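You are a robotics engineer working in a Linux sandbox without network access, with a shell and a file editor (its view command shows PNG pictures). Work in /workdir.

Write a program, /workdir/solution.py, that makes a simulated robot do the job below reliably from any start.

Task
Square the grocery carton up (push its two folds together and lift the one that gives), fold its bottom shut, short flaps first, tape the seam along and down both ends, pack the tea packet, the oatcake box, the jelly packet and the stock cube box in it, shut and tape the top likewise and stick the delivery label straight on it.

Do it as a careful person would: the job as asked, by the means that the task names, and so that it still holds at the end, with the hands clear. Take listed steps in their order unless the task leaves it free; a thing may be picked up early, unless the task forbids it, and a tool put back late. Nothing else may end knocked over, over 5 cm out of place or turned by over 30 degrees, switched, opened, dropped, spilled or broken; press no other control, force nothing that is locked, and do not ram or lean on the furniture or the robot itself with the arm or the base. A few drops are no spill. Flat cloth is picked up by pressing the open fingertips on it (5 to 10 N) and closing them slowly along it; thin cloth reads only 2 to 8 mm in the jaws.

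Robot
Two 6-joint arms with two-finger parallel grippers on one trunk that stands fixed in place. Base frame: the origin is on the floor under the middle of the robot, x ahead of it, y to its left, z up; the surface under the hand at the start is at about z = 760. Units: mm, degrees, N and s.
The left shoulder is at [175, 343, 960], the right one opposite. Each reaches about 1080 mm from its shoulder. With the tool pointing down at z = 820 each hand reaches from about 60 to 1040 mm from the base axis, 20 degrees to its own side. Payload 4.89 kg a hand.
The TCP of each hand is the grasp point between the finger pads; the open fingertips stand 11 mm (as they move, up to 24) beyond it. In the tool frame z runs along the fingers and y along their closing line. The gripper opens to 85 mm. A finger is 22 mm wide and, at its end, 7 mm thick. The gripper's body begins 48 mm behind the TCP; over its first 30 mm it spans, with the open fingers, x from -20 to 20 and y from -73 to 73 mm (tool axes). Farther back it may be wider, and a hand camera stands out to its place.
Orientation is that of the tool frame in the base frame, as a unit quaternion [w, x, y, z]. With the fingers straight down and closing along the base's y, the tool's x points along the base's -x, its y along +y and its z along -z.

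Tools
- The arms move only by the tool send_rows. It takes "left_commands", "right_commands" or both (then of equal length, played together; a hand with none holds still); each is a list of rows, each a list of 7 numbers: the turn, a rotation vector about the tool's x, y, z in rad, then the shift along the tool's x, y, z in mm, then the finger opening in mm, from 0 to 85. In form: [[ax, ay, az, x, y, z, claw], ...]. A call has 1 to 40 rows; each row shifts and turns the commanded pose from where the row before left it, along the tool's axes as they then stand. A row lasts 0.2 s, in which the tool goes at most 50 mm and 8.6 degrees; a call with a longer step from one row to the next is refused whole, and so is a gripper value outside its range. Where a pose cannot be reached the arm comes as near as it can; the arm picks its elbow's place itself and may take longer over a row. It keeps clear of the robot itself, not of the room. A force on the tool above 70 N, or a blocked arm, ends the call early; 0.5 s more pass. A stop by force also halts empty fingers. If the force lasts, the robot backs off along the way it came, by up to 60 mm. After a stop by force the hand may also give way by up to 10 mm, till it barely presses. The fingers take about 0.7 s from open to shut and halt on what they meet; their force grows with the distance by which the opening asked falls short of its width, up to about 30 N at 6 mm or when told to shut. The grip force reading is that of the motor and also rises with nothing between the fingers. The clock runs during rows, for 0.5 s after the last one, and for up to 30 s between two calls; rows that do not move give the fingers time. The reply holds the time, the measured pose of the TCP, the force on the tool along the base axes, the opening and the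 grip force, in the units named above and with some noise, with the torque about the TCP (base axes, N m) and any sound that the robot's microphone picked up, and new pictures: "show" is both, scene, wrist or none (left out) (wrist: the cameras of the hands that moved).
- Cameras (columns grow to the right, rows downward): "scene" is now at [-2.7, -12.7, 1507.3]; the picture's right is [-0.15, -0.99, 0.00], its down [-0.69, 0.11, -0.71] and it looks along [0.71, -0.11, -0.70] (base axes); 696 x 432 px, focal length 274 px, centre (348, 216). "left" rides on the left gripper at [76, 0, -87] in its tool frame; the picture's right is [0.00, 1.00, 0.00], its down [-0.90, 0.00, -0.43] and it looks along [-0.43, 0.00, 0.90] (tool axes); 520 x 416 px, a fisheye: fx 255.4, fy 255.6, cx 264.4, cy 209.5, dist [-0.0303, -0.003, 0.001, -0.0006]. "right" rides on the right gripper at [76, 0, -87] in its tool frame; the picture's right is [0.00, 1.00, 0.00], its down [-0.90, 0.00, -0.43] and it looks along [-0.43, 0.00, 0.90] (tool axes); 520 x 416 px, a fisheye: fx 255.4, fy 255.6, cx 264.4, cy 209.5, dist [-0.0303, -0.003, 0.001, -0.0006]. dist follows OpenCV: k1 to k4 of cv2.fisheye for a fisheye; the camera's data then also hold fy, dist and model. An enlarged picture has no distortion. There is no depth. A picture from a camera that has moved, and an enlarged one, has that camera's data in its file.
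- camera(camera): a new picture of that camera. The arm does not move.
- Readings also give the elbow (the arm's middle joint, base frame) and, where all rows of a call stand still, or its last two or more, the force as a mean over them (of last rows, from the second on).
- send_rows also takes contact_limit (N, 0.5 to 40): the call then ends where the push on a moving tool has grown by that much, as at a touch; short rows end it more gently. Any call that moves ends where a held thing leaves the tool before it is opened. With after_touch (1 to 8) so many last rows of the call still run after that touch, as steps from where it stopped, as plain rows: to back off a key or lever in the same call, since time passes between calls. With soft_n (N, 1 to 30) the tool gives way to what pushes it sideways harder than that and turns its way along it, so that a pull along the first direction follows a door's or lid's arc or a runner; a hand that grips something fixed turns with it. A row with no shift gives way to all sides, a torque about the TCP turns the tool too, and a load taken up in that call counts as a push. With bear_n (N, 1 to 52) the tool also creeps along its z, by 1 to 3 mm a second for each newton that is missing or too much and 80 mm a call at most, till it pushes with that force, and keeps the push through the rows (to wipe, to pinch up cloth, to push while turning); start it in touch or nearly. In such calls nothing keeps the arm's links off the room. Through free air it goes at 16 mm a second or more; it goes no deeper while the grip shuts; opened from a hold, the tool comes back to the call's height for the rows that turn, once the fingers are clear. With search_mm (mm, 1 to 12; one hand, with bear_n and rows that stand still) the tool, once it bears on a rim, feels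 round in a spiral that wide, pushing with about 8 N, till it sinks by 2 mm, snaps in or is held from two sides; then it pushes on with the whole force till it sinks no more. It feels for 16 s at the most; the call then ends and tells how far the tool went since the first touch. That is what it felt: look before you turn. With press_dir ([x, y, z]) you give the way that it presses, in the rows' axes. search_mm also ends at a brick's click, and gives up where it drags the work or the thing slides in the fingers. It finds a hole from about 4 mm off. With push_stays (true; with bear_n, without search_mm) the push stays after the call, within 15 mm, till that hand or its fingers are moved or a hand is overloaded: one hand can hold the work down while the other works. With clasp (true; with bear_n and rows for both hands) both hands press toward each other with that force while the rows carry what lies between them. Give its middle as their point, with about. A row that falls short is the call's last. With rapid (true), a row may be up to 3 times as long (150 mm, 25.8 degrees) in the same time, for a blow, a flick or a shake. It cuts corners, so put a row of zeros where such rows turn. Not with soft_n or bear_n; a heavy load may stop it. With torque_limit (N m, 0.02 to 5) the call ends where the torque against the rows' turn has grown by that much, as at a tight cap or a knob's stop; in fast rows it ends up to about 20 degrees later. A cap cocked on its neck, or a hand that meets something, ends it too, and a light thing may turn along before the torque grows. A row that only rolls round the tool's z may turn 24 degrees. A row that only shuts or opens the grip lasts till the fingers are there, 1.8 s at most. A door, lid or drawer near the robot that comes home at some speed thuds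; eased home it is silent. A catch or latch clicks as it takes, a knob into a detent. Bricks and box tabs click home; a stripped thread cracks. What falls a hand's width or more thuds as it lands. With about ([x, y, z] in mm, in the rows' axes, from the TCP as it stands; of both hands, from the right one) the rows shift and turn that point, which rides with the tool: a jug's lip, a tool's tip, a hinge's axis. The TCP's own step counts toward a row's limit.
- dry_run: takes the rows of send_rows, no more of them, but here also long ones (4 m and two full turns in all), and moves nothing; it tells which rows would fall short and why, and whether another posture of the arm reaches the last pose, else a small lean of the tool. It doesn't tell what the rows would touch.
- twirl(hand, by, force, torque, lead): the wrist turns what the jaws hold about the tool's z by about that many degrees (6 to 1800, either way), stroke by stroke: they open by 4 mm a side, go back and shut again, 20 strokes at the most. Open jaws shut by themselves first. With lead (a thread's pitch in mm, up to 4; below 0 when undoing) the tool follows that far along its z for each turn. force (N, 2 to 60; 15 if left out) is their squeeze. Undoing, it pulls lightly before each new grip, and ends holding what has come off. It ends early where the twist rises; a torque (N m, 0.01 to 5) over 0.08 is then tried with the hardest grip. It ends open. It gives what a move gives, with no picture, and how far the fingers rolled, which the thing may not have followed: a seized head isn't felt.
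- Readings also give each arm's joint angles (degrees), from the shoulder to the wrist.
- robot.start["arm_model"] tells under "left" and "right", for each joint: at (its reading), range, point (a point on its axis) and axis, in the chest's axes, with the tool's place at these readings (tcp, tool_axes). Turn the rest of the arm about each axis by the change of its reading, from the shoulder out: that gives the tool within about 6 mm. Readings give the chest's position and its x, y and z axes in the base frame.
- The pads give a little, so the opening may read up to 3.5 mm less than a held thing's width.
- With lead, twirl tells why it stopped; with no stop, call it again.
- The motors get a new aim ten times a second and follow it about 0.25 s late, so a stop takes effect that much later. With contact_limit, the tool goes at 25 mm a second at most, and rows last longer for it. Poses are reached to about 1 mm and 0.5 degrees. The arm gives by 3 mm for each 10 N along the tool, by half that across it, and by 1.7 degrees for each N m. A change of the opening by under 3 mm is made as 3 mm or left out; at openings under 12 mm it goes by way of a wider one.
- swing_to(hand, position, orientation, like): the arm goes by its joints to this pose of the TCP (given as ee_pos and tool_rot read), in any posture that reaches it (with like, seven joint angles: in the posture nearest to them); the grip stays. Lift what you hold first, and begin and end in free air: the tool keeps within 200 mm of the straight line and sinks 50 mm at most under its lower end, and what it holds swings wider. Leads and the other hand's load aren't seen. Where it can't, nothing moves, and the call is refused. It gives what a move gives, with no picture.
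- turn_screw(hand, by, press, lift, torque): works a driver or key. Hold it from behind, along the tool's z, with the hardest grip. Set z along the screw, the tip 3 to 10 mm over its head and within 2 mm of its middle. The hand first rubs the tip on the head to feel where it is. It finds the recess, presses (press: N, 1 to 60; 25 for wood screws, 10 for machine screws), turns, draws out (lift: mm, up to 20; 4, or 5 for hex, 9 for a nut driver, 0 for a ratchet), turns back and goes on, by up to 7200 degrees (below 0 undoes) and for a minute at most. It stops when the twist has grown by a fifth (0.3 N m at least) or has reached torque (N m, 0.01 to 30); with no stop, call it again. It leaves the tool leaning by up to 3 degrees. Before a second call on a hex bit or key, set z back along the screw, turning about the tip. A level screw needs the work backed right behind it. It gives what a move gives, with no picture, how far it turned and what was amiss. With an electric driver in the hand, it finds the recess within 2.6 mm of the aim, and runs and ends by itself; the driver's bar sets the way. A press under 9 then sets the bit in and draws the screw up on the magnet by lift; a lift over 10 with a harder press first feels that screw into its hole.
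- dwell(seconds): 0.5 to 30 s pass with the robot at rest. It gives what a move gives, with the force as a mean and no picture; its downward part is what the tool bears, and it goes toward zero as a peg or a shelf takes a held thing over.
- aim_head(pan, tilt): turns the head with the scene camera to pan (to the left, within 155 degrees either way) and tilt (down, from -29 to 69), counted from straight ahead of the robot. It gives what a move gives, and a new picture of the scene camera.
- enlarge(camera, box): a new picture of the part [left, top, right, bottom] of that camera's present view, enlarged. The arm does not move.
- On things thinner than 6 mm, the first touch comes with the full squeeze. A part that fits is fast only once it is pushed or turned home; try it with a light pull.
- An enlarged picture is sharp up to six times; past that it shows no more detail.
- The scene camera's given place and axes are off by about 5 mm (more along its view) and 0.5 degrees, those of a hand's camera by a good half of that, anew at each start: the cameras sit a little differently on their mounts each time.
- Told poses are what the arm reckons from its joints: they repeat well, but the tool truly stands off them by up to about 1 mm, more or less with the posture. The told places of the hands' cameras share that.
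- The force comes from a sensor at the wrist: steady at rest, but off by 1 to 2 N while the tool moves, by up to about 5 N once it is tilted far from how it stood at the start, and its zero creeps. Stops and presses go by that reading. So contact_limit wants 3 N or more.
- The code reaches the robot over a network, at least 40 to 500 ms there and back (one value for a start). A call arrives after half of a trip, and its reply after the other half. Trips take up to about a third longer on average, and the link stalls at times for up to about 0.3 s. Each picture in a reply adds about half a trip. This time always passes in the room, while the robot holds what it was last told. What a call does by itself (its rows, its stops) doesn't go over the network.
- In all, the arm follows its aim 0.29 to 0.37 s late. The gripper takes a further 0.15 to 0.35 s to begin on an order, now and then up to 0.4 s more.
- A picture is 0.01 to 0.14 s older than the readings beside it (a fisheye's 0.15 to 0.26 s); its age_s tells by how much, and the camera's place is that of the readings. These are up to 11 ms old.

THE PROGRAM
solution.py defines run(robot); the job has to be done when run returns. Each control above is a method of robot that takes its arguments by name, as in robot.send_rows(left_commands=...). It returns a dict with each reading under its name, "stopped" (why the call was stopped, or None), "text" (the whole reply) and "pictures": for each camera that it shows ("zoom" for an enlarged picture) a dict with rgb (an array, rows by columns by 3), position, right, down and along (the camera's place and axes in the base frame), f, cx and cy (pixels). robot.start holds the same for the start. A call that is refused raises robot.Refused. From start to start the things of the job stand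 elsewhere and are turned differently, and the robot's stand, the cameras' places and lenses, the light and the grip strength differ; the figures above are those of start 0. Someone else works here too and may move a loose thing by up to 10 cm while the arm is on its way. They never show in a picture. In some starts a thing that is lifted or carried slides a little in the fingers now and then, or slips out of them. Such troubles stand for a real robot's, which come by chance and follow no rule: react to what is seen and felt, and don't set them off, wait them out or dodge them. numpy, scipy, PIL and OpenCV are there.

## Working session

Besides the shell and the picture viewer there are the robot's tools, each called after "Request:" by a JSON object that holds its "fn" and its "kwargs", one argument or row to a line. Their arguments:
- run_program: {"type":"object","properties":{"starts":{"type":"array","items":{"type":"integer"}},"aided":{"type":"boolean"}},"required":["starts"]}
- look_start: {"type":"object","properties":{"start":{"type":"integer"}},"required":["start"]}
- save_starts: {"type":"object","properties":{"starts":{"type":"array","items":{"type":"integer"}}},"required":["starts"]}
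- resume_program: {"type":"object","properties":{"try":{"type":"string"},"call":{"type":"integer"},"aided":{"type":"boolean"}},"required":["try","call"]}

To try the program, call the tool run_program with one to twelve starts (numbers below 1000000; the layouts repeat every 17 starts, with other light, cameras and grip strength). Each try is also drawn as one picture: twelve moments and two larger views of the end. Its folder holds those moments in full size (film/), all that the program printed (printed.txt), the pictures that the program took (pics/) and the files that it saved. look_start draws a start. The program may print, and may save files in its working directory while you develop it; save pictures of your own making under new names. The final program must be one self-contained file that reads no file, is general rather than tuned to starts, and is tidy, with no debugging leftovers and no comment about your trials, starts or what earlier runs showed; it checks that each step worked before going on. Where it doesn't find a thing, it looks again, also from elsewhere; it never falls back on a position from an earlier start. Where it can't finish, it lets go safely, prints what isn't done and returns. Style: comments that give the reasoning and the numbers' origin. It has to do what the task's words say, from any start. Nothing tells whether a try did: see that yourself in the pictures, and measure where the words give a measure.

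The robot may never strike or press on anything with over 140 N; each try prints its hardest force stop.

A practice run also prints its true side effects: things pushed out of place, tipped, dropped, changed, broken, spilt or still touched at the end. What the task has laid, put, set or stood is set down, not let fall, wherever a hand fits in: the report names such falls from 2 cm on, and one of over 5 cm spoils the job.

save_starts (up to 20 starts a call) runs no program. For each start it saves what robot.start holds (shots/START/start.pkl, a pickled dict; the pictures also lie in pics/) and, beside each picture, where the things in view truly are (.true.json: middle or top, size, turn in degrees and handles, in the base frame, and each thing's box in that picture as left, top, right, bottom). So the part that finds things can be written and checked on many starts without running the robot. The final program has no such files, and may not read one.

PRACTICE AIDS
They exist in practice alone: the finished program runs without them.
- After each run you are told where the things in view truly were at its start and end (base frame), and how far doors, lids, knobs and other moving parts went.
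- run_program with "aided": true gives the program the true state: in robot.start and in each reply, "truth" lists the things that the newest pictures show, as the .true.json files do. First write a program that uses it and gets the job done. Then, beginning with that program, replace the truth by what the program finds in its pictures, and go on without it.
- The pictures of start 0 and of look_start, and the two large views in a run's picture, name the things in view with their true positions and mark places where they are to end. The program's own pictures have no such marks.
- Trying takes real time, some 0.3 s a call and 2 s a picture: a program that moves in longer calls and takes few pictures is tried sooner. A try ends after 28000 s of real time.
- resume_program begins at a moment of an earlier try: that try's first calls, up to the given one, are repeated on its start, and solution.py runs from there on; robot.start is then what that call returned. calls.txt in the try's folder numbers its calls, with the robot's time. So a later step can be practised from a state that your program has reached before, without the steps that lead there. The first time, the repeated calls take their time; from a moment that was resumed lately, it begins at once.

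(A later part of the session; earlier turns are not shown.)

```bash
cd /workdir/dev; cat job.py
```

```text
# ---------------------------------------------------------------- the job

TRIES = 4
FINGER = 11.0
GUN_GRIP = vec(-188, 33, 7)
GUN_TO_TOOL = frame((sin(20), 0, -cos(20)), (1, 0, 0))
STACK = {"tea packet": -48.0, "oatcake box": -48.0, "jelly packet": 62.0, "stock cube box": 62.0}
LABEL_AT, LABEL_PINCH = -46.0, 13.0


class Job(Eyes):
    def __init__(self, robot):
        super().__init__(robot)
        self.work = self.near = None
        self.taken = {}
        self.gun_in_hand, self.hub_error = None, None
        self.packed = []

    def steps(self):
        """Each step's name, the look that tells whether it is done, and the work."""
        def becomes(before, after):
            return lambda: self.see_carton(before, after) == after

        def close(end):
            return [("fold the %s flaps" % end, becomes(end + " open", end + " ajar"), lambda: self.fold_flaps(end)),
                    ("tape the " + end, lambda: self.is_taped(end), lambda: self.tape(end))]

        return [("find the things", lambda: self.work is not None, self.survey),
                ("open the carton", becomes("flat", "skewed"), self.open_tube),
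                ("square the carton", becomes("skewed", "square"), self.overbend),
                ("stand the carton bottom up", becomes("square", "bottom open"), self.stand_bottom_up),
                *close("bottom"),
                ("tip the carton on its side", becomes("bottom shut", "on its side"), lambda: self.tip_over(MIDDLE["bottom"], FLANK, "on its side")),
                ("stand the carton upright", becomes("on its side", "top open"), lambda: self.tip_over(FLANK, MIDDLE["top"], "top open")),
                *[("pack the " + name, lambda name=name: self.is_packed(name), lambda name=name: self.pack(name)) for name in GOODS],
                *close("top"),
                ("stick the label on", self.is_labelled, self.stick_label)]

    def achieve(self, done, work):
        """Look, work and look again until a step is done; False if it won't be."""
        for tries in range(TRIES + 1):
            try:
                if done():
                    return True
                if tries < TRIES:
                    work()
            except (Trouble, self.robot.Refused) as trouble:
                print("Trouble:", trouble)
                self.withdraw()
        return False

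    def withdraw(self):
        """After a mishap: draw the hands back the way they point, put down what they still hold, and park them."""
        for _ in range(3):
            try:
                self.settle()
                if "carton" in self.carries.values():
                    self.carries = {}
                    self.together([[self.here(h, -UP * 60) for h in HANDS]], step=3, contact_limit=4)
                self.grip(**{h: self.opening[h] if h in self.carries else max(30, self.width(h) + 10 * (self.width(h) < 75)) for h in HANDS})
                back = {h: -self.aim[h][1][:, 2] for h in HANDS}
                if self.carries.get("right") == "tape gun":
                    back["right"] = -self.aim["right"][1] @ self.gun_in_hand[1][:, 0]
                self.together([[self.here(h, back[h] * 55 * (self.aim[h][0][2] < TABLE + CRUISE)) for h in HANDS]], step=10)
                self.rest(*[h for h in HANDS if h not in self.carries])
                for hand in list(self.carries):
                    self.put_back(hand)
                self.rest(*HANDS)
                return
            except (Trouble, self.robot.Refused) as trouble:
                print("Trouble:", trouble)

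    def take(self, hand, name, opening):
        """Note what the hand has just gripped, and how to put it back."""
        self.carries[hand], self.taken[hand] = name, (*self.pose(hand), opening)

    def put_back(self, hand):
        place, R, opening = self.taken[hand]
        self.fly(hand, (place + UP * 200, R))
        if self.carries[hand] == "tape gun":
            self.measure_gun()
            place, R, _ = self.gun_pose(*self.gun_rest)
        self.travel(**{hand: [(place + UP * 22, R)]}, step=25)
        self.touch(hand, -UP * 30, 7)
        del self.carries[hand]
        self.grip(**{hand: opening})
        self.move(**{hand: [self.here(hand, UP * 100)]})

    def survey(self):
        self.rest(*HANDS)
        self.scan("left", {"carton": CARTON["flat"][0], **{name: THINGS[name][0] for name in GOODS}})
        self.calibrate(min(GOODS, key=lambda name: self.spots[name].x))
        self.scan("right", {name: THINGS[name][0] for name in ("tape gun", "label")})
        self.calibrate("tape gun")
        self.carton = self.spots["carton"]
        x, y = np.median([(self.spots[name].x, self.spots[name].y) for name in GOODS], axis=0)
        self.work = Spot(min(x - 65, 748), 0.4 * y - 136, 28)
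        self.near = Spot(self.work.x - 25, self.work.y + 5, 0)

    # ------------------------------------------------------------ squaring

    def open_tube(self):
        row = np.median([self.carton.local(self.spots[name].at(0, 0, 0))[0] for name in GOODS])
        lack = row + 85 + 42 + LENGTH / 2
        if lack > 2:
            self.slide_flat(lack)
            self.see_carton("flat")
        c = self.carton
        self.rest(*HANDS)

        def stop(u, h=0.0, lean=7.0):
            return c.tip((u - 2 * FINGER * cos(lean), -27, h), (sin(lean), 0, -cos(lean)), (-1, 0, 0), 30, (FINGER, 0))

        def push(u, h=0.0):
            return c.tip((u, -27, h + 2 * FINGER * sin(25)), (-sin(25), 0, -cos(25)), (-1, 0, 0), 30, (FINGER, 0))

        left, right = -LENGTH / 2 - 6, LENGTH / 2 + WIDTH + 8
        self.travel(left=[stop(left, 200), stop(left, 30)], right=[push(right, 200), push(right, 30)])
        self.settle()
        self.move(left=[stop(left, 18)] * 2, right=[push(right, 18)] * 2)
        for hand in HANDS:
            went = self.touch(hand, -UP * 22, 3)
            if went is None or went < 15.5:
                raise Trouble("a finger did not reach the table beside the carton's fold")
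        if self.touch("right", -c.U * 30, 5) is None:
            raise Trouble("the fingers did not find the carton's folds")
        left_at, right_at = self.aim["left"][0] - stop(0)[0], self.aim["right"][0] - push(0)[0]

        def folds(angle):
            shift = min(90.0, WIDTH * (1 - cos(angle)))
            squeeze = np.interp(angle, [12, 30], [9.5, 2])
            lean = np.interp(angle, [20, 50, 95], [7, 12, 30])
            rise = WIDTH * (sin(angle) - sin(2)) + np.interp(angle, [2, 10], [0, 3])
            return (shifted(stop(shift, 0, lean), left_at),
                    shifted(push(shift - squeeze - WIDTH * (1 - cos(angle)), rise), right_at))

        self.together([folds(2)] * 3)
        for angles in (np.arange(3, 21), np.arange(24, 101, 4)):
            if self.together([folds(a) for a in angles], step=10, contact_limit=20):
                raise Trouble("the carton did not give")
        self.carton, self.state = c.moved(u=90 - 6), "skewed"
        arc = [self.here("right", WIDTH * (c.U * (cos(a) - cos(100)) + UP * (sin(a) - sin(100)))) for a in range(96, 47, -4)]
        self.move(right=arc, step=12)
        self.move(right=[self.here("right", c.U * 35 - UP * 10)], step=4)
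        self.move(left=[self.here("left", -c.U * 10), self.here("left", -c.U * 20 + UP * 200)], right=[self.here("right", c.U * 10), self.here("right", c.U * 10 + UP * 120)])

    def slide_flat(self, by):
        c = self.carton
        poses = [c.tip((u, 0, 30), -UP, (0, -1, 0), 60) for u in (-70, 230)]
        self.travel(left=[shifted(poses[0], UP * 150), poses[0]], right=[shifted(poses[1], UP * 150), poses[1]])
        for hand in HANDS:
            if self.touch(hand, -UP * 30, 4, 3) is None:
                raise Trouble("the flat carton is not under the fingers")
        press = -UP * 3
        self.together([[self.here(h, d) for h in HANDS] for d in [press] * 2 + [press + c.U * (by + 1)] * 3 + [c.U * by + UP * 10]], step=6)
        self.together([[self.here(h, UP * 150) for h in HANDS]])
        self.carton = c.moved(u=by)

    def overbend(self):
        c = self.carton
        self.rest(*HANDS)

        def pin(v, h):
            return c.tip((20, v, h), (0, sin(50), -cos(50)), (0, -1, 0), 50, (FINGER, 0))

        def wall(angle, gap=0.0):
            if angle < 90:
                u, h = WIDTH * cos(angle) + BOARD * sin(angle), WIDTH * sin(angle) - 20
            else:
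                u, h = 150 * cos(angle) + BOARD * sin(angle), 150 * sin(angle) - BOARD * cos(angle)
            return c.tip((LENGTH / 2 + u + gap, 0, BOARD + h), -UP, (-1, 0, 0), 50, (FINGER, 0))

        end = -WALL / 2 - FLAP
        self.travel(left=[pin(end - 65, 150), pin(end - 30, 12)], right=[shifted(wall(self.skew, 25), UP * 150), wall(self.skew, 25)])
        self.move(left=[pin(end + 9, 12)] * 2)
        if self.touch("left", -UP * 15) is None:
            raise Trouble("the fingers did not find the flap to hold the carton by")
        self.move(left=[self.here("left", -UP * 5)] * 2)
        self.move(right=[wall(a) for a in np.linspace(self.skew, 126, 18)], step=12)
        self.move(right=[wall(a) for a in (130, 134, 138, 140, 140, 140)], step=4)
        self.state = "square"
        self.move(right=[wall(a) for a in np.linspace(130, 56, 16)], step=12)
        self.move(left=[self.here("left", UP * 25), self.here("left", UP * 40 - c.V * 80), self.here("left", UP * 250 - c.V * 80)],
                  right=[self.here("right", c.U * 20), self.here("right", c.U * 40 + UP * 80), self.here("right", c.U * 40 + UP * 160)])

    # ------------------------------------------------------------ turning it over

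    def roll(self, hold, start, before, after):
        """Lift the held carton, turn its near side up on the way to its near place, and lower it till it stands.

        `before` and `after` are the heights of its middle, so its lowest edge keeps the same gap all the way.
        """
        def between(t, clear):
            spot = start.towards(self.near, t)
            return hold(spot.at(0, 0, before * cos(90 * t) + after * sin(90 * t) + clear), spot.axes @ turn((1, 0, 0), -90 * t))

        self.carries = dict.fromkeys(HANDS, "carton")
        self.together([between(0, 22)], step=6)
        self.together([between(t, 22) for t in np.linspace(0, 1, 19)[1:]] + [between(1, 10)] * 3, step=15)
        if not self.together([between(1, -8)], step=2, contact_limit=4):
            raise Trouble("the carton did not come to stand on the table")
        self.carries, self.carton = {}, self.near

    def stand_bottom_up(self):
        c, skew = self.carton, self.skew
        self.rest(*HANDS)

        def pinch(middle, axes, skew=90.0, back=0.0, opening=0.0):
            along, out = vec(cos(skew), 0, sin(skew)), vec(sin(skew), 0, -cos(skew))
            R = axes @ frame(vec(0, cos(11), 0) - along * sin(11), -along)
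            return [(middle + axes @ (SIDE[h] * (vec(LENGTH / 2, 0, 0) + out * BOARD / 2) + along * 22 - vec(0, 122 + back, 0)), R, opening)
                    for h in HANDS]

        middle = c.at(WIDTH / 2 * cos(skew), 0, BOARD + WIDTH / 2 * sin(skew))
        before = pinch(middle, c.axes, skew, 50, 44)
        above = [(p + UP * 150, turn(c.U, -35) @ R, o) for p, R, o in before]
        self.travel(left=[above[0], before[0]], right=[above[1], before[1]])
        self.settle()
        if self.together([pinch(middle, c.axes, skew, 0, 44)], step=5, contact_limit=8):
            raise Trouble("a finger met the edge of a flap")
        self.grip(left=0, right=0)
        if not all(1.5 < self.width(h) < 6 for h in HANDS):
            raise Trouble("a short flap is not between the fingers")
        self.carries = dict.fromkeys(HANDS, "carton")
        self.together([pinch(middle + UP * 12, c.axes, skew), pinch(middle + UP * 22, c.axes)], step=5)
        self.roll(pinch, Spot(*middle[:2], c.heading), FLANK, MIDDLE["bottom"])
        self.state = "bottom open"
        self.grip(left=40, right=40)
        self.together([[self.here(h, UP * 55) for h in HANDS]])

    def over_ends(self):
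        c = self.carton
        return [(c.at(SIDE[h] * (END + 70), -50, 290), c.axes @ frame((-SIDE[h] * 0.4, 0.4, -1), (SIDE[h], 0, 0)), 70) for h in HANDS]

    def clasp(self, height, slant, squeeze):
        """Take the carton between the open fingertips of both hands, by its end walls. Gives the hands' poses for a pose of it."""
        c = self.carton
        self.rest(*HANDS)

        def hold(middle, axes, reach):
            poses = []
            for hand in HANDS:
                out = vec(SIDE[hand], 0, 0)
                R = axes @ frame(vec(0, sin(slant), -cos(slant)) * cos(30) - out * sin(30), out)
                poses.append((middle + axes @ out * reach - R @ vec(-FINGER, 0, tip_reach(70)), R, 70))
            return poses

        middle = c.at(0, 0, height)
        beside = hold(middle, c.axes, END + 15)
        self.travel(**{h: [above, shifted(pose, SIDE[h] * c.U * 30 + UP * 70), pose] for h, above, pose in zip(HANDS, self.over_ends(), beside)})
        self.settle()
        if not self.together([hold(middle, c.axes, END - 8)], step=2, contact_limit=4):
            raise Trouble("the carton is not between the hands")
        closed = (self.aim["right"][0] - beside[1][0] - self.aim["left"][0] + beside[0][0]) @ c.U
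        reach = END + 15 + closed / 2
        if reach > END + 6:
            raise Trouble("a hand met the carton too early")
        self.together([hold(middle, c.axes, reach - squeeze)] * 3, step=2)
        return lambda at, axes: hold(at, axes, reach - squeeze)

    def unclasp(self):
        out = self.carton.U
        self.together([[self.here(h, SIDE[h] * out * 15) for h in HANDS]] * 2, step=5)
        self.together([[self.here(h, SIDE[h] * out * 25 + UP * 60) for h in HANDS], self.over_ends()])

    def slide_to(self, goal, height):
        """Slide the standing carton to a place, unless it is about there."""
        start = self.carton
        if start.apart(goal) > 20 or abs(start.heading - goal.heading) > 6:
            hold = self.clasp(height, 15, 3.5)
            way = [start.towards(goal, t) for t in (*np.linspace(0, 1, 9)[1:], 1)]
            self.together([hold(spot.at(0, 0, height), spot.axes) for spot in way], step=12)
            self.carton = goal
            self.unclasp()
            self.see_carton(self.state)

    def tip_over(self, before, after, state):
        self.slide_to(self.near, before)
        self.roll(self.clasp(before, 78, 3.5), self.carton, before, after)
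        self.state = state
        self.unclasp()

    # ------------------------------------------------------------ folding

    def fold_flaps(self, end):
        self.slide_to(self.work, MIDDLE[end])
        c, rim = self.carton, RIM[end]

        def against(out, aside, angle, far, along, camera, opening=0.0, gap=0.0):
            """A fingertip on the outer face of the flap on the side `out`, `far` from its crease."""
            out, R = vec(*out, 0), frame(along, camera)
            crease = out * (vec(END, FLANK, 0) - BOARD / 2) + np.abs(np.cross(out, UP)) * aside + UP * (rim - BOARD * abs(out[0]))
            up, normal = UP * cos(angle) - out * sin(angle), out * cos(angle) + UP * sin(angle)
            half = BOARD if opening else 2 * BOARD
            clear = BOARD / 2 + gap + FINGER * abs(normal @ R[:, 0]) + half * abs(normal @ R[:, 1])
            finger = (opening / 2 + BOARD) * np.sign(out @ R[:, 1]) if opening else 0.0
            return c.tip(crease + up * far + normal * clear, along, camera, opening, (0, finger))

        def crease(angle, gap=0.0):
            return [against((s, 0), 0, angle, 66, (-s * sin(20), 0, -cos(20)), (s, 0, 0), 60, gap) for s in (-1, 1)]

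        def shorts(angle, gap=0.0):
            lead = np.interp(angle, [35, 65], [35, 95])
            return (against((-1, 0), 40, lead, 58, (sin(30), 0, -cos(30)), (0, 1, 0), gap=gap),
                    against((1, 0), -48, angle, np.interp(angle, [60, 90], [68, 75.75]), (0, -sin(10), -cos(10)), (0, -1, 0), 85, gap))

        def pinch(angle, back=0.0, opening=0.0):
            up = vec(0, -sin(angle), cos(angle))
            R = c.axes @ frame(vec(cos(25), 0, 0) - up * sin(25), -up)
            return c.at(*(vec(-106 - back, FLANK - BOARD / 2, rim) + up * 62)), R, opening

        def long(hand, angle, gap=0.0):
            side = SIDE[hand]
            return against((0, -side), side * 55, angle, np.interp(angle, [0, 60], [74, 58]), (-side * sin(30), 0, -cos(30)), (0, -1, 0), gap=gap)

        left, right = crease(0, 15)
        self.travel(left=[shifted(left, UP * 60), left], right=[shifted(right, UP * 60), right])
        self.settle()
        deepest = 98
        if self.together([crease(a) for a in [*np.linspace(0, deepest, 26), deepest]], step=6, contact_limit=16):
            raise Trouble("the short flaps jammed")
        self.together([crease(a) for a in np.linspace(deepest, 35, 9)], step=12)
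        self.together([[self.here(h, UP * 75 + SIDE[h] * c.U * 15) for h in HANDS]])
        left, right = shorts(35)
        self.travel(left=[shifted(left, UP * 60), left], right=[shifted(right, UP * 60), right])
        self.settle()
        if self.together([shorts(a) for a in np.linspace(35, 92, 20)], step=5, contact_limit=16):
            raise Trouble("the short flaps jammed")
        self.move(left=[self.here("left", UP * 20), self.here("left", UP * 115 - c.U * 50)], step=20)
        self.travel(left=[shifted(pinch(0, 60, 36), UP * 30), pinch(0, 60, 36)])
        self.move(left=[pinch(0, 0, 36)], step=10)
        self.grip(left=0)
        if not 1.5 < self.width("left") < 6:
            raise Trouble("the long flap is not between the fingers")
        self.move(left=[pinch(a) for a in range(0, 57, 4)])
        self.move(right=[self.here("right", UP * 20), self.here("right", UP * 120 + c.U * 20)], step=20)

        def press_down(hand, since):
            outside = long(hand, since, 15)
            self.travel(**{hand: [shifted(outside, UP * 50), outside]})
            if self.move(**{hand: [long(hand, a) for a in np.linspace(since, 97, 17)]}, step=5, contact_limit=18):
                raise Trouble("a long flap jammed")

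        press_down("right", 0)
        self.move(left=[pinch(a) for a in range(56, 24, -4)])
        self.grip(left=30)
        self.move(left=[pinch(27, 60, 30), shifted(pinch(27, 60, 30), UP * 70)], step=20)
        press_down("left", 24)
        self.state = end + " ajar"
        self.together([[long(h, a) for h in HANDS] for a in np.arange(90, 29, -10)], step=12)
        self.together([[self.here(h, UP * 60 + SIDE[h] * c.U * 80) for h in HANDS]])

    # ------------------------------------------------------------ taping

    def gun_pose(self, place, axes):
        """The right hand's pose that has the gun's roller at a place and its axes (nose, roll, side) so."""
        offset, tilt = self.gun_in_hand
        R = axes @ tilt.T
        return place - R @ offset, R, 0.0

    def measure_gun(self):
        """See how the gun sits in the fingers; gives where its hub seems to be."""
        photo, (p, R), (offset, tilt) = self.photo("right"), self.pose("right"), self.gun_in_hand
        seen = find_hub(photo, p + R @ (offset + tilt @ HUB), R @ tilt)
        if seen is None:
            raise Trouble("the tape gun does not show in the hand")
        hub, tilt = seen[0], R.T @ seen[1]
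        self.gun_in_hand = R.T @ (hub - p) - self.hub_error - tilt @ HUB, tilt
        return hub

    def take_gun(self):
        gun = self.see("tape gun")
        axes = np.column_stack([gun.V, -gun.U, UP])
        place, R = gun.at(0, 0, GUN_HEIGHT) + axes @ (GUN_GRIP - HANDLE * (1, 1, 0)), axes @ GUN_TO_TOOL
        R = turn(UP, max(0.0, self.arm["right"].posture((place, R))[5] % 360 - 171)) @ R
        self.travel(right=[(place + UP * 170, R, 44), (place + UP * 45, R, 44)])
        self.settle(["right"])
        if self.move(right=[(place, R, 44)], step=5, contact_limit=8):
            raise Trouble("the fingers met the tape gun")
        self.grip(right=0)
        if not 17 < self.width("right") < 26:
            raise Trouble("the tape gun's handle is not between the fingers")
        self.gun_in_hand, self.hub_error = (-GUN_TO_TOOL.T @ GUN_GRIP, GUN_TO_TOOL.T), np.zeros(3)
        # While the gun still lies on the table the hub's height is known, and shows the camera's error along its view.
        self.hub_error = R.T @ UP * (self.measure_gun()[2] - TABLE - GUN_HEIGHT - HUB[2])
        self.gun_rest = self.pose("right")[0] + R @ (self.gun_in_hand[0] - self.hub_error), R @ GUN_TO_TOOL.T
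        self.take("right", "tape gun", 44)
        self.move(right=[self.here("right", UP * 30)], step=6)
        self.move(right=[self.here("right", UP * 270)], step=25)

    def tape(self, end):
        self.slide_to(self.work, MIDDLE[end])
        c, top = self.carton, RIM[end] + BOARD / 2
        self.take_gun()

        def gun(u, h, tilt):
            nose = c.U * sin(tilt) - UP * cos(tilt)
            return self.gun_pose(c.at(u, 0, h), np.column_stack([nose, np.cross(nose, c.V), -c.V]))

        def hold(h):
            return c.tip((-85, 0, h), (sin(25), 0, -cos(25)), (-1, 0, 0), 66, (FINGER, 0))

        wall, low, first = END + ROLLER, top - 47, -40
        self.travel(right=[gun(wall + 40, top + 90, first), gun(wall + 25, low, first)], step=30)
        self.travel(left=[hold(top + 110), hold(top + 65)])
        self.move(left=[hold(top - 9)] * 2, step=6)
        self.measure_gun()
        self.move(right=[gun(wall + 5, low, first)], step=4)
        self.tare("right")
        right = wall + 5 - self.bear("right", -c.U, 6.5)
        right -= self.stroke("right", UP * (top - 3 - low), -c.U, 6.5, 20)
        corner = [(ROLLER + np.interp(a, [0, 30], [0, 4]), a) for a in range(0, 91, 10)]
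        self.move(right=[gun(right - ROLLER + r * cos(a), top + r * sin(a), first * (1 - a / 90)) for r, a in corner], step=4)
        self.move(right=[gun(114, top + ROLLER + 3, 0)], step=4)
        self.tare("right")
        deck = top + ROLLER + 3 - self.bear("right", -UP, 8)
        deck -= self.stroke("right", -c.U * 104, -UP, 8, 60)
        self.state = end + " shut"
        self.move(left=[self.here("left", UP * 30), self.here("left", UP * 60 - c.U * 60)], step=15)
        aside = c.tip((-80, 58, top + 25), (0.8, -0.9, -1), UP, 0)
        wait = shifted(aside, c.V * 40 + UP * 60 - c.U * 120)
        away = shifted(home("left"), UP * 60)
        self.travel(left=[away])
        deck -= self.stroke("right", -c.U * 124, -UP, 8, 70)
        self.move(right=[gun(-114, deck, t) for t in range(0, 53, 4)])
        self.travel(left=[wait, aside])
        self.tare("left")
        self.bear("left", -UP, 26, 40)
        corner = [(ROLLER + 4, a) for a in range(10, 91, 10)]
        self.move(right=[gun(-END - r * sin(a), top + r * cos(a), 52 + a / 5) for r, a in corner] + [gun(-wall - 4, top - 6, 70)], step=4)
        self.tare("right")
        self.bear("right", c.U, 7, 16)
        self.stroke("right", -UP * (top - 6 - low), c.U, 7, 14)
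        self.move(right=[gun(-wall - 20, low, 70), gun(-wall - 115, low + 10, 70)], step=10)
        self.move(left=[self.here("left", UP * 25)], right=[gun(-wall - 40, low + 10, 70)], step=10)
        self.travel(left=[wait, away])
        self.travel(right=[gun(-wall - 40, top + 60, 40), gun(0, top + 60, 0), gun(wall + 40, top + 90, first)])
        self.put_back("right")

    def is_taped(self, end):
        """Whether the flaps are shut and tape shows all along the seam and down both end walls."""
        if self.see_carton(end + " ajar", end + " shut") != end + " shut":
            return False
        c, top = self.carton, RIM[end] + BOARD / 2
        bare = bare_stretch(self.plan.photo, c, [(u, top) for u in range(-116, 117, 2)])
        for hand in HANDS:
            photo = self.look(hand, c.at(SIDE[hand] * 250, 0, top + 160), c.heading).photo
            bare += bare_stretch(photo, c, [(SIDE[hand] * END, top - down) for down in range(8, 39, 2)])
        return bare < 4

    # ------------------------------------------------------------ packing

    def floor_for(self, name):
        """The height that a good is to stand on: the two layers of bottom flaps, and what is already on its stack."""
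        return 2 * BOARD + sum(GOODS[other][2] for other in self.packed if STACK[other] == STACK[name])

    def is_packed(self, name):
        self.see_carton("top open")
        seen = self.plan.fit(packet(name, self.floor_for(name)), self.carton, 85, 180)
        if seen.clear and np.all(np.abs(self.carton.local(seen.spot.at(0, 0, 0))[:2]) < (END, FLANK)):
            self.packed.append(name)
        return name in self.packed

    def pack(self, name):
        c, (_, wide, high), u = self.carton, GOODS[name], STACK[name]
        good, inward = self.see(name), -np.sign(u)
        depth, offset = min(19.0, high - 12.0), 12.0
        outward = -math.copysign(1, good.U @ c.U)
        above = good.tip((offset * outward, 0, TRAY_FLOOR + high + 25), -UP, (outward, 0, 0), wide + 18)
        self.travel(left=[shifted(above, UP * 30 - BASE.V * 25), above])
        if self.touch("left", -UP * (25 + depth), 8, 5) is not None:
            raise Trouble("the fingers met the " + name)
        self.grip(left=wide - 4)
        if not wide - 2.8 < self.width("left") < wide + 4:
            raise Trouble("the %s is not between the fingers" % name)
        self.take("left", name, wide + 18)
        self.move(left=[self.here("left", UP * 15), self.here("left", UP * 45 - good.V * 10)], step=10)
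        over = c.tip((u + offset * inward, 0, RIM["top"] + FLAP + 18 + high - depth), -UP, (inward, 0, 0), wide - 4)
        risen = vec(min(good.x, self.work.x), good.y, over[0][2]), above[1]
        self.travel(left=[risen, over], step=30)
        self.photo("left")
        down = over[0][2] - tip_reach(wide) - (TABLE + self.floor_for(name) + high - depth)
        went = self.touch("left", -UP * (down + 12), 4, 5)
        if went is None or went < down - 14:
            raise Trouble("the %s did not go down into the carton" % name)
        del self.carries["left"]
        self.grip(left=wide + 12)
        self.move(left=[over[:2]], step=25)

    # ------------------------------------------------------------ labelling

    def is_labelled(self):
        self.see_carton("top shut")
        return self.plan.fit(label(RIM["top"] + BOARD), self.carton.moved(v=LABEL_AT, by=90), 60, 30).clear

    def stick_label(self):
        c, top, half = self.carton, RIM["top"] + BOARD / 2, LABEL[1] / 2
        sheet = self.see("label")

        def pinch(v, h=0.0):
            return *sheet.tip((0, v - half, FEEDER + h), (0, sin(74), -cos(74)), (1, 0, 0), 0)[:2], 24

        def hold(at, u, h, pitch, opening=0.0):
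            return at.tip((u + half - LABEL_PINCH - 2, LABEL_AT, top + h), (-sin(pitch), 0, -cos(pitch)), (0, 1, 0), opening)

        def wipe(u, h):
            return c.tip((u, LABEL_AT, top + h), (sin(20), 0, -cos(20)), (-1, 0, 0), 44, (FINGER, 0))

        self.travel(right=[pinch(-53, 120), pinch(-18, 8)])
        self.settle(["right"])
        if self.move(right=[pinch(-10), pinch(LABEL_PINCH)], step=4, contact_limit=6):
            raise Trouble("the fingers met the label feeder")
        self.grip(right=0)
        self.take("right", "label", 24)
        self.move(right=[self.here("right", UP * 30)], step=2)
        self.move(right=[self.here("right", UP * 40 - sheet.V * 10)], step=4)
        self.travel(right=[self.here("right", UP * 140), hold(c, 23, 170, 70), hold(c, -5, 75, 70)], step=30)
        goal = c.moved(-8, LABEL_AT, 90)
        plan = self.look("left", goal.at(0, 0, top + 75 + 260), c.heading)
        seen = plan.fit(label(top + 79, [(20, sag) for sag in range(6, 36, 2)]), goal, 30, 15)
        if not seen.clear:
            del self.carries["right"]
            raise Trouble("the label is not in the fingers")
        at = goal.moved(*seen.spot.local(c.at(0, 0, 0))[:2], c.heading - seen.spot.heading)
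        self.travel(left=[wipe(-120, 220)])
        self.move(right=[hold(at, -5, 75, 70)] * 2, step=3)
        self.move(right=[hold(at, *way) for way in ((-5, 56, 70), (-3, 45, 68), (-1, 35, 65), (0, 25, 61), (0, 16, 57))], step=3)
        self.travel(left=[wipe(-40, 100), wipe(-35, 8)])
        self.tare("left")
        self.bear("left", -UP, 8, 22)
        del self.carries["right"]
        self.move(right=[hold(at, 0, 20, 57, 14)] * 5)
        self.move(right=[hold(at, 53, 36, 57, 14)], step=4)
        steady = c.tip((95, 45, top + 8), (-sin(35), 0, -cos(35)), (1, 0, 0), 30, (FINGER, 0))
        self.travel(right=[hold(at, 90, 80, 57, 14), shifted(steady, UP * 50), steady])
        self.tare("right")
        self.bear("right", -UP, 20, 30)
        self.stroke("left", c.U * 87, -UP, 8, 32)
        self.move(left=[self.here("left", UP * 15), wipe(-25, 12), wipe(-25, 5)], step=10)
        self.bear("left", -UP, 8, 22)
        self.stroke("left", -c.U * 28, -UP, 8, 32)
        self.together([[self.here(h, UP * 25) for h in HANDS]], step=8)
```

```bash
cd /workdir/dev; cat dbg.py all.sh res.sh mk.sh log.sh t3.py t1.py; ls /workdir /workdir/runs | head -120
```

```text
import json, pickle, os, sys, time
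np.set_printoptions(precision=1, suppress=True, linewidth=250)
def log(*a):
    with open('log.txt', 'a') as f: f.write(' '.join(str(x) for x in a) + '\n')
def fmt(v): return ','.join('%.1f' % x for x in v)
def truth(r): return {t['name'].replace('grocery carton ', ''): t for t in r.get('truth', [])}
def tr(r):
    T = truth(r); out = []
    for n in sorted(T):
        t = T[n]
        if 'now' in t: out.append('%s=%.0f' % (''.join(w[0] for w in n.split()), t['now']))
        elif n == 'inside': out.append('in %s y%s' % (t.get('top'), t.get('yaw')))
    return ' '.join(out)
def caller():
    f = sys._getframe(2); names = []
    while f:
        n = f.f_code.co_name
        if n not in ('send', 'move', 'call', 'together', 'travel', '<lambda>', 'run', 'photo', 'run_steps', 'fly', 'achieve', 'look', 'find') and f.f_globals is globals(): names.append('%s:%d' % (n, f.f_lineno))
        f = f.f_back
    return '<'.join(names[:2])
class Counted:
    def __init__(s, robot, n=0): s._r = robot; s.n = n; s.start = robot.start; s.Refused = robot.Refused; s.job = None; s.peek = None; s.box = (270, 120, 420, 240); s.known = {}
    def __getattr__(s, name):
        f = getattr(s._r, name)
        def call(**kw):
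            s.n += 1; r = f(**kw); g = s.job; who = caller()
            line = '%d t%.0f %s' % (s.n, r.get('t', 0), who)
            if r.get('pictures'): s.last = r
            if name == 'send_rows':
                for h in HANDS:
                    F = np.array(r[h + '_ft_force'])
                    if h + '_commands' in kw or np.linalg.norm(F) > 6.5:
                        p = np.array(r[h + '_ee_pos']); e = p - g.aim[h][0]
                        line += ' |%s %s' % (h[0], ','.join('%.0f' % x for x in p)) + (' e' + fmt(e) if np.abs(e).max() > 1.5 else '') + ' F' + fmt(F) + ' w%.0f' % r[h + '_width']
            else:
                line += ' ' + name + ' ' + tr(r)
                for k, t in truth(r).items():
                    if 'size' in t and 'centre' in t:
                        v = np.array([*t['centre'], t['yaw'], t.get('tilt', 0)])
                        if k in s.known and np.abs(v - s.known[k]).max() > 3: line += '\n    MOVED %s %s -> %s' % (k, fmt(s.known[k]), fmt(v))
                        s.known[k] = v
                for k, p in r['pictures'].items():
                    pickle.dump(dict(pic=p, truth=truth(r), who=who, now={k: v for k, v in g.now.items() if k not in ('pictures', 'truth')}, state=snapshot(g)), open('pic_%03d.pkl' % s.n, 'wb'))
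            odd = [l.replace('the force on the tool changed by as much as was asked', 'TOUCH').split('; the commanded')[0][:160] for l in r['text'].splitlines() if not l.startswith(('t:', 'left_', 'right_', 'chest', 'head pan', 'left joints', 'right joints'))]
            log(line, *(odd if name == 'send_rows' else []))
            if name == 'send_rows' and s.peek and s.peek(who):
                s.n += 1; q = s._r.enlarge(camera='scene', box=list(s.box)); log('   ', s.n, 'peek', tr(q))
            return r
        return call
def snapshot(g):
    def enc(v):
        if isinstance(v, Spot): return ('Spot', v.x, v.y, v.heading)
        if isinstance(v, dict): return {k: enc(x) for k, x in v.items()}
        return v
    return {k: enc(v) for k, v in g.__dict__.items() if k not in ('robot', 'now', 'arm', 'plan')}
def restore(g, s):
    def dec(v):
        if isinstance(v, tuple) and len(v) == 4 and isinstance(v[0], str) and v[0] == 'Spot': return Spot(*v[1:])
        if isinstance(v, dict): return {k: dec(x) for k, x in v.items()}
        return v
    g.__dict__.update({k: dec(v) for k, v in s.items()})
def shot(g, box=(250, 110, 430, 250)):
    try: return g.robot.enlarge(camera='scene', box=list(box))
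    except Exception as e: log('no shot', e)
def wrap(a, about=0.0, period=180.0): return (a - about + period / 2) % period - period / 2 + about
def box_truth(T):
    for k in ('top flap', 'bottom flap', 'wall'):
        if 'left ' + k in T and 'right ' + k in T:
            key = 'centre' if k == 'wall' else 'pivot'
            a, b = np.array(T['left ' + k][key]), np.array(T['right ' + k][key]); d = a - b
            return Spot(*((a + b) / 2)[:2], wrap(math.degrees(math.atan2(d[1], d[0])) - 90))
    for k in ('top flap', 'bottom flap'):
        if 'front ' + k in T and 'back ' + k in T:
            a, b = np.array(T['front ' + k]['pivot']), np.array(T['back ' + k]['pivot']); d = a - b
            return Spot(*((a + b) / 2)[:2], wrap(math.degrees(math.atan2(d[1], d[0]))))
    i = T['inside']; return Spot(*i['top'][:2], wrap(i['yaw'] + 90))
def tube_truth(T):
    i = T['inside']; return Spot(*i['top'][:2], wrap(i['yaw'] + 90)).moved(v=44.3), (T['left wall']['now'] if 'left wall' in T else 180 - T['back wall']['now'])
def true_spot(T, name, state):
    if name == 'carton': return tube_truth(T)[0] if state in ('flat', 'skewed', 'square') else box_truth(T)
    if name == 'tape gun': t = T['red tape gun']; return Spot(*t['handles'][0][:2], t['yaw']).moved(u=-1, v=6)
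    t = T['delivery label' if name == 'label' else name]; return Spot(*t['centre'][:2], t['yaw'] + 90)
_fit = Plan.fit
def fit_logged(s, parts, guess, reach, swing):
    t0 = time.time(); r = _fit(s, parts, guess, reach, swing)
    name = [k for k, v in {**CARTON, **THINGS}.items() if v[0] is parts] or [sys._getframe(1).f_code.co_name]
    log('    fit', name[0], r.spot, [x if isinstance(x, tuple) else float(x) for x in r.shapes], 'q %.2f %.2f' % r[2:], '%.1fs' % (time.time() - t0)); return r
Plan.fit = fit_logged
_bare = bare_stretch
def bare_stretch(photo, carton, track):
    rgb, _ = photo.sample(np.array([[carton.at(u, v * s, h) for v in (8, 12, 16, 36, 40, 44) for s in (-1, 1)] for u, h in track]))
    tape, board = (part.sum(1)[:, 2] / part.sum(1)[:, 0] for part in np.split(rgb, 2, axis=1))
    n = _bare(photo, carton, track); log('    bare', n, ' '.join('%.0f' % (100 * x) for x in (tape / board)[::3])); return n
def print(*a): log('PRINT', *a)
class Dev(Job):
    def find(s, name, *a):
        state, seen = super().find(name, *a)
        try: t = true_spot(truth(s.robot.last), name, state); log('   SEEN', name, state, 'err', fmt(t.local(seen.spot.at(0, 0, 0))[:2]), '%.1f' % wrap(seen.spot.heading - t.heading))
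        except KeyError: log('   SEEN', name, state)
        return state, seen
    def calibrate(s, name):
        super().calibrate(name); log('   OFFSET', s.offset)
    def measure_gun(s):
        hub = super().measure_gun(); o, t = s.gun_in_hand; T = truth(s.robot.last); p, R = s.pose('right')
        log('   GUN turn %.1f grip' % math.degrees(math.atan2(t[2, 0], t[0, 0])), -t.T @ o, 'err', s.hub_error, 'true handle', 'red tape gun' in T and t.T @ (R.T @ (np.array(T['red tape gun']['handles'][0]) - p) - o)); return hub
def run_steps(robot, source=None, first=0, last=99, cls=None, peek=None):
    c = Counted(robot); c.peek = peek and (lambda who: re.search(peek, who))
    if source:
        s = pickle.load(open('/workdir/runs/%s/ck_%d.pkl' % (source, first), 'rb'))
        c.start = {**s['start'], **robot.start}; c.n = s['n']
    g = (cls or Dev)(c); c.job = g
    if source: restore(g, s['state'])
    for i, (name, done, work) in enumerate(g.steps()):
        if i < first: continue
        pickle.dump(dict(n=c.n, state=snapshot(g), start={k: c.start[k] for k in ('arm_model', 'chest position')}), open('ck_%d.pkl' % i, 'wb'))
        log('==== STEP', i, name, 'from call', c.n, 'real %.0f' % (time.time() % 100000))
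        if i > last: return g
        try:
            if not g.achieve(done, work): log('GAVE UP', name); return g
        except Exception as e:
            import traceback; log(traceback.format_exc(limit=-4)); shot(g); return g
    g.withdraw(); log('ALL DONE', 'real %.0f' % (time.time() % 100000))
    return g
def mid(robot, source, step, n):
    c = Counted(robot); s = pickle.load(open('/workdir/runs/%s/ck_%d.pkl' % (source, step), 'rb'))
    c.start = {**s['start'], **robot.start}; c.n = n
    g = Dev(c); c.job = g; restore(g, s['state']); g.settle(); g.opening = {h: g.width(h) for h in HANDS}
    return g
#!/bin/bash
# usage: all.sh [last step]  -> dev build from the start
cd /workdir/dev; printf "\n\ndef run(robot):\n    run_steps(robot, last=%s)\n" ${1:-99} > /tmp/r.py
./mk.sh core.py sizes.py sight.py eyes.py job.py dbg.py /tmp/r.py
#!/bin/bash
# usage: res.sh RUN first [last] [peek regex] -> builds solution.py for resuming, prints the call number
cd /workdir/dev; src=$(basename $(ls -d ../runs/$1*)); printf "\n\ndef run(robot):\n    run_steps(robot, '%s', %s, %s, peek='%s')\n" $src $2 ${3:-99} "$4" > /tmp/r.py
./mk.sh core.py sizes.py sight.py eyes.py job.py dbg.py /tmp/r.py; echo $src; grep "STEP $2 " ../runs/$src/log.txt
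#!/bin/bash
# usage: mk.sh file...   -> solution.py
cd /workdir/dev; cat "$@" > ../solution.py; python3 -m py_compile ../solution.py
#!/bin/bash
cd /workdir; d=$(ls -d runs/* | sort -V | tail -1); echo $d; cat $d/log.txt | sed 's/inside[^;]*; //; s/  */ /g; s/\[ /[/g; s/\.0\b//g' | tail -${1:-200}; tail -5 $d/printed.txt
import sys,time; sys.path.insert(0,'/workdir/dev')
from pk import *
exec(''.join(open('/workdir/dev/'+f).read() for f in ('core.py','sizes.py','sight.py','eyes.py')))
d=open('/workdir/dev/dbg.py').read(); exec(d[:d.index('_fit = Plan.fit')])
def stats(P,parts,r):
    m=np.vstack([p[s] for p,s in zip(parts,r.shapes)]); i=P.lookup(m,r.spot,np.zeros(1)); v,seen,e=P.sharp[i].ravel(),P.seen[i[1:]].ravel(),m[:,6]<0
    if r.edges==0: return np.zeros(6)
    x=np.sort(v[e&seen]); return np.array([x.mean(),x[:len(x)//2].mean(),x[:len(x)//3].mean(),x[:len(x)//5].mean(),r.colours,seen[e].mean()])
PAIR={'flat':['skewed'],'skewed':['flat','square'],'square':['skewed','bottom open'],'bottom open':['square','bottom ajar'],'bottom ajar':['bottom open','bottom shut'],'bottom shut':['bottom ajar','on its side'],'on its side':['bottom shut','top open'],'top open':['on its side','top ajar'],'top ajar':['top open','top shut'],'top shut':['top ajar']}
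def show(x): return ' '.join('%.2f'%a for a in x)
if __name__=='__main__':
  L=[('45_start1',n,s) for n,s in ((24,'flat'),(40,'skewed'),(57,'square'),(74,'bottom open'),(113,'bottom ajar'))]+[('45_start4',n,s) for n,s in ((4,'flat'),(66,'skewed'),(83,'square'),(100,'bottom open'),(139,'bottom ajar'))]+[('45_start7',n,'flat') for n in (4,24,30,37)]
  L+=[('38_start0',159,'bottom shut'),('38_start0',187,'top open'),('39_start0',261,'top open'),('40_start0',286,'top ajar'),('44_start0',447,'top shut')]
  for run,n,state in L:
    d=pickle.load(open(f'/workdir/runs/0{run}/pic_{n:03d}.pkl','rb')); P=Plan(Photo(d['pic'],0)); t=true_spot(d['truth'],'carton',state); parts=CARTON[state][0]
    r=P.fit(parts,t,20,6); line='%s %3d %-12s right %s'%(run,n,state,show(stats(P,parts,r)))
    w=[]
    for u,v in ((-140,0),(140,0),(0,140),(0,-140),(-250,0)):
        r=P.fit(parts,t.moved(u,v),100,24); w.append(stats(P,parts,r)*(r.spot.apart(t)>15))
    line+=' | displaced '+show(max(w,key=lambda x:x[2]))
    w=[stats(P,CARTON[o][0],P.fit(CARTON[o][0],t,110,24)) for o in PAIR[state]]
    print(line,'| other',show(max(w,key=lambda x:x[2])))
import sys,time; sys.path.insert(0,'/workdir/dev')
from pk import *
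for f in ('core.py','sizes.py','sight.py'): exec(open('/workdir/dev/'+f).read())
exec(open('/workdir/dev/dbg.py').read().split('class Truth')[0])
def tube(T):
    i=T['inside']; c=Spot(*i['top'][:2],i['yaw']+90).moved(v=44.3); return c,(T['left wall']['now'] if 'left wall' in T else 180-T['back wall']['now'])
def draw(photo,parts,r):
    im=cv2.resize(photo.rgb[:270],None,fx=1.5,fy=1.5); spot,shapes=r[:2]
    m=np.vstack([p[s] for p,s in zip(parts,shapes)]); uv=photo.pixels(spot.at(0,0,0)+m[:,:3]@spot.axes.T)
    for (x,y),k in zip(uv,m[:,6]): cv2.circle(im,(int(x*1.5+.75),int(y*1.5+.75)),1,(0,0,255) if k<0 else (0,255,0),-1)
    return im
if __name__=='__main__':
  ims=[]; rng=np.random.default_rng(0)
  def test(s,parts,true,reach=110,swing=25,note=''):
    d=load(s); ph=Photo(d['pic'],0); t0=time.time(); P=Plan(ph); t1=time.time()
    g=Spot(true.x+rng.uniform(-70,70),true.y+rng.uniform(-70,70),true.heading+rng.uniform(-15,15))
    r=P.fit(parts,g,reach,swing); print(s,note,'err',fmt(true.local(r[0].at(0,0,0))[:2]),'%.1f'%(r[0].heading-true.heading),r[1],'q %.2f %.2f'%r[2:],'t %.1f %.1f'%(t1-t0,time.time()-t1)); ims.append(draw(ph,parts,r))
  for s,sk in (('33:6',[2]),('33:30',range(20,56)),('33:43',range(70,96))):
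    c,k=tube(load(s)['truth']); test(s,lying_carton(sk),c,note=k)
  for s,e in (('33:57','bottom'),('38:94','bottom'),('38:159','bottom'),('39:234','top'),('40:286','top')):
    T=load(s)['truth']
    for f in (open_carton,ajar_carton,shut_carton): test(s,f(e),box_truth(T),note=f.__name__)
  for s in ('33:3',):
    for n in GOODS: t=load(s)['truth'][n]; test(s,packet(n,4),Spot(*t['centre'][:2],t['yaw']+90),150,90,n)
  t=load('38:97')['truth']['red tape gun']; test('38:97',tape_gun(),Spot(*t['handles'][0][:2],t['yaw']).moved(u=-1,v=6))
  t=load('41:374')['truth']['delivery label']; test('41:374',label(75),Spot(*t['centre'][:2],t['yaw']+90))
  for s,n,h in (('39:234','oatcake box',47),('39:234','jelly packet',7),('39:249','stock cube box',35),('38:203','tea packet',7)):
    t=load(s)['truth'][n]; test(s,packet(n,h),Spot(*t['centre'][:2],t['yaw']+90),100,30,n)
  t=load('44:447')['truth']['delivery label']; test('44:447',label(106),Spot(*t['centre'][:2],t['yaw']+90))
  sheet(ims[-6:],2)
/workdir:
__pycache__
dev
notes
pics
runs
shots
solution.py
start0

/workdir/runs:
002_start7
003_start0
004_start0
005_start0
006_start0
007_start0
008_start0
009_start0
010_start0
011_start0
012_start0
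013_start0
014_start0
015_start0
016_start0
017_start0
018_start0
019_start0
020_start0
021_start0
022_start0
023_start0
024_start0
025_start0
026_start0
027_start0
028_start0
029_start0
030_start0
031_start0
032_start0
033_start0
034_start0
035_start0
036_start0
037_start0
038_start0
039_start0
040_start0
041_start0
042_start0
043_start0
044_start0
045_start1
045_start4
045_start7
```

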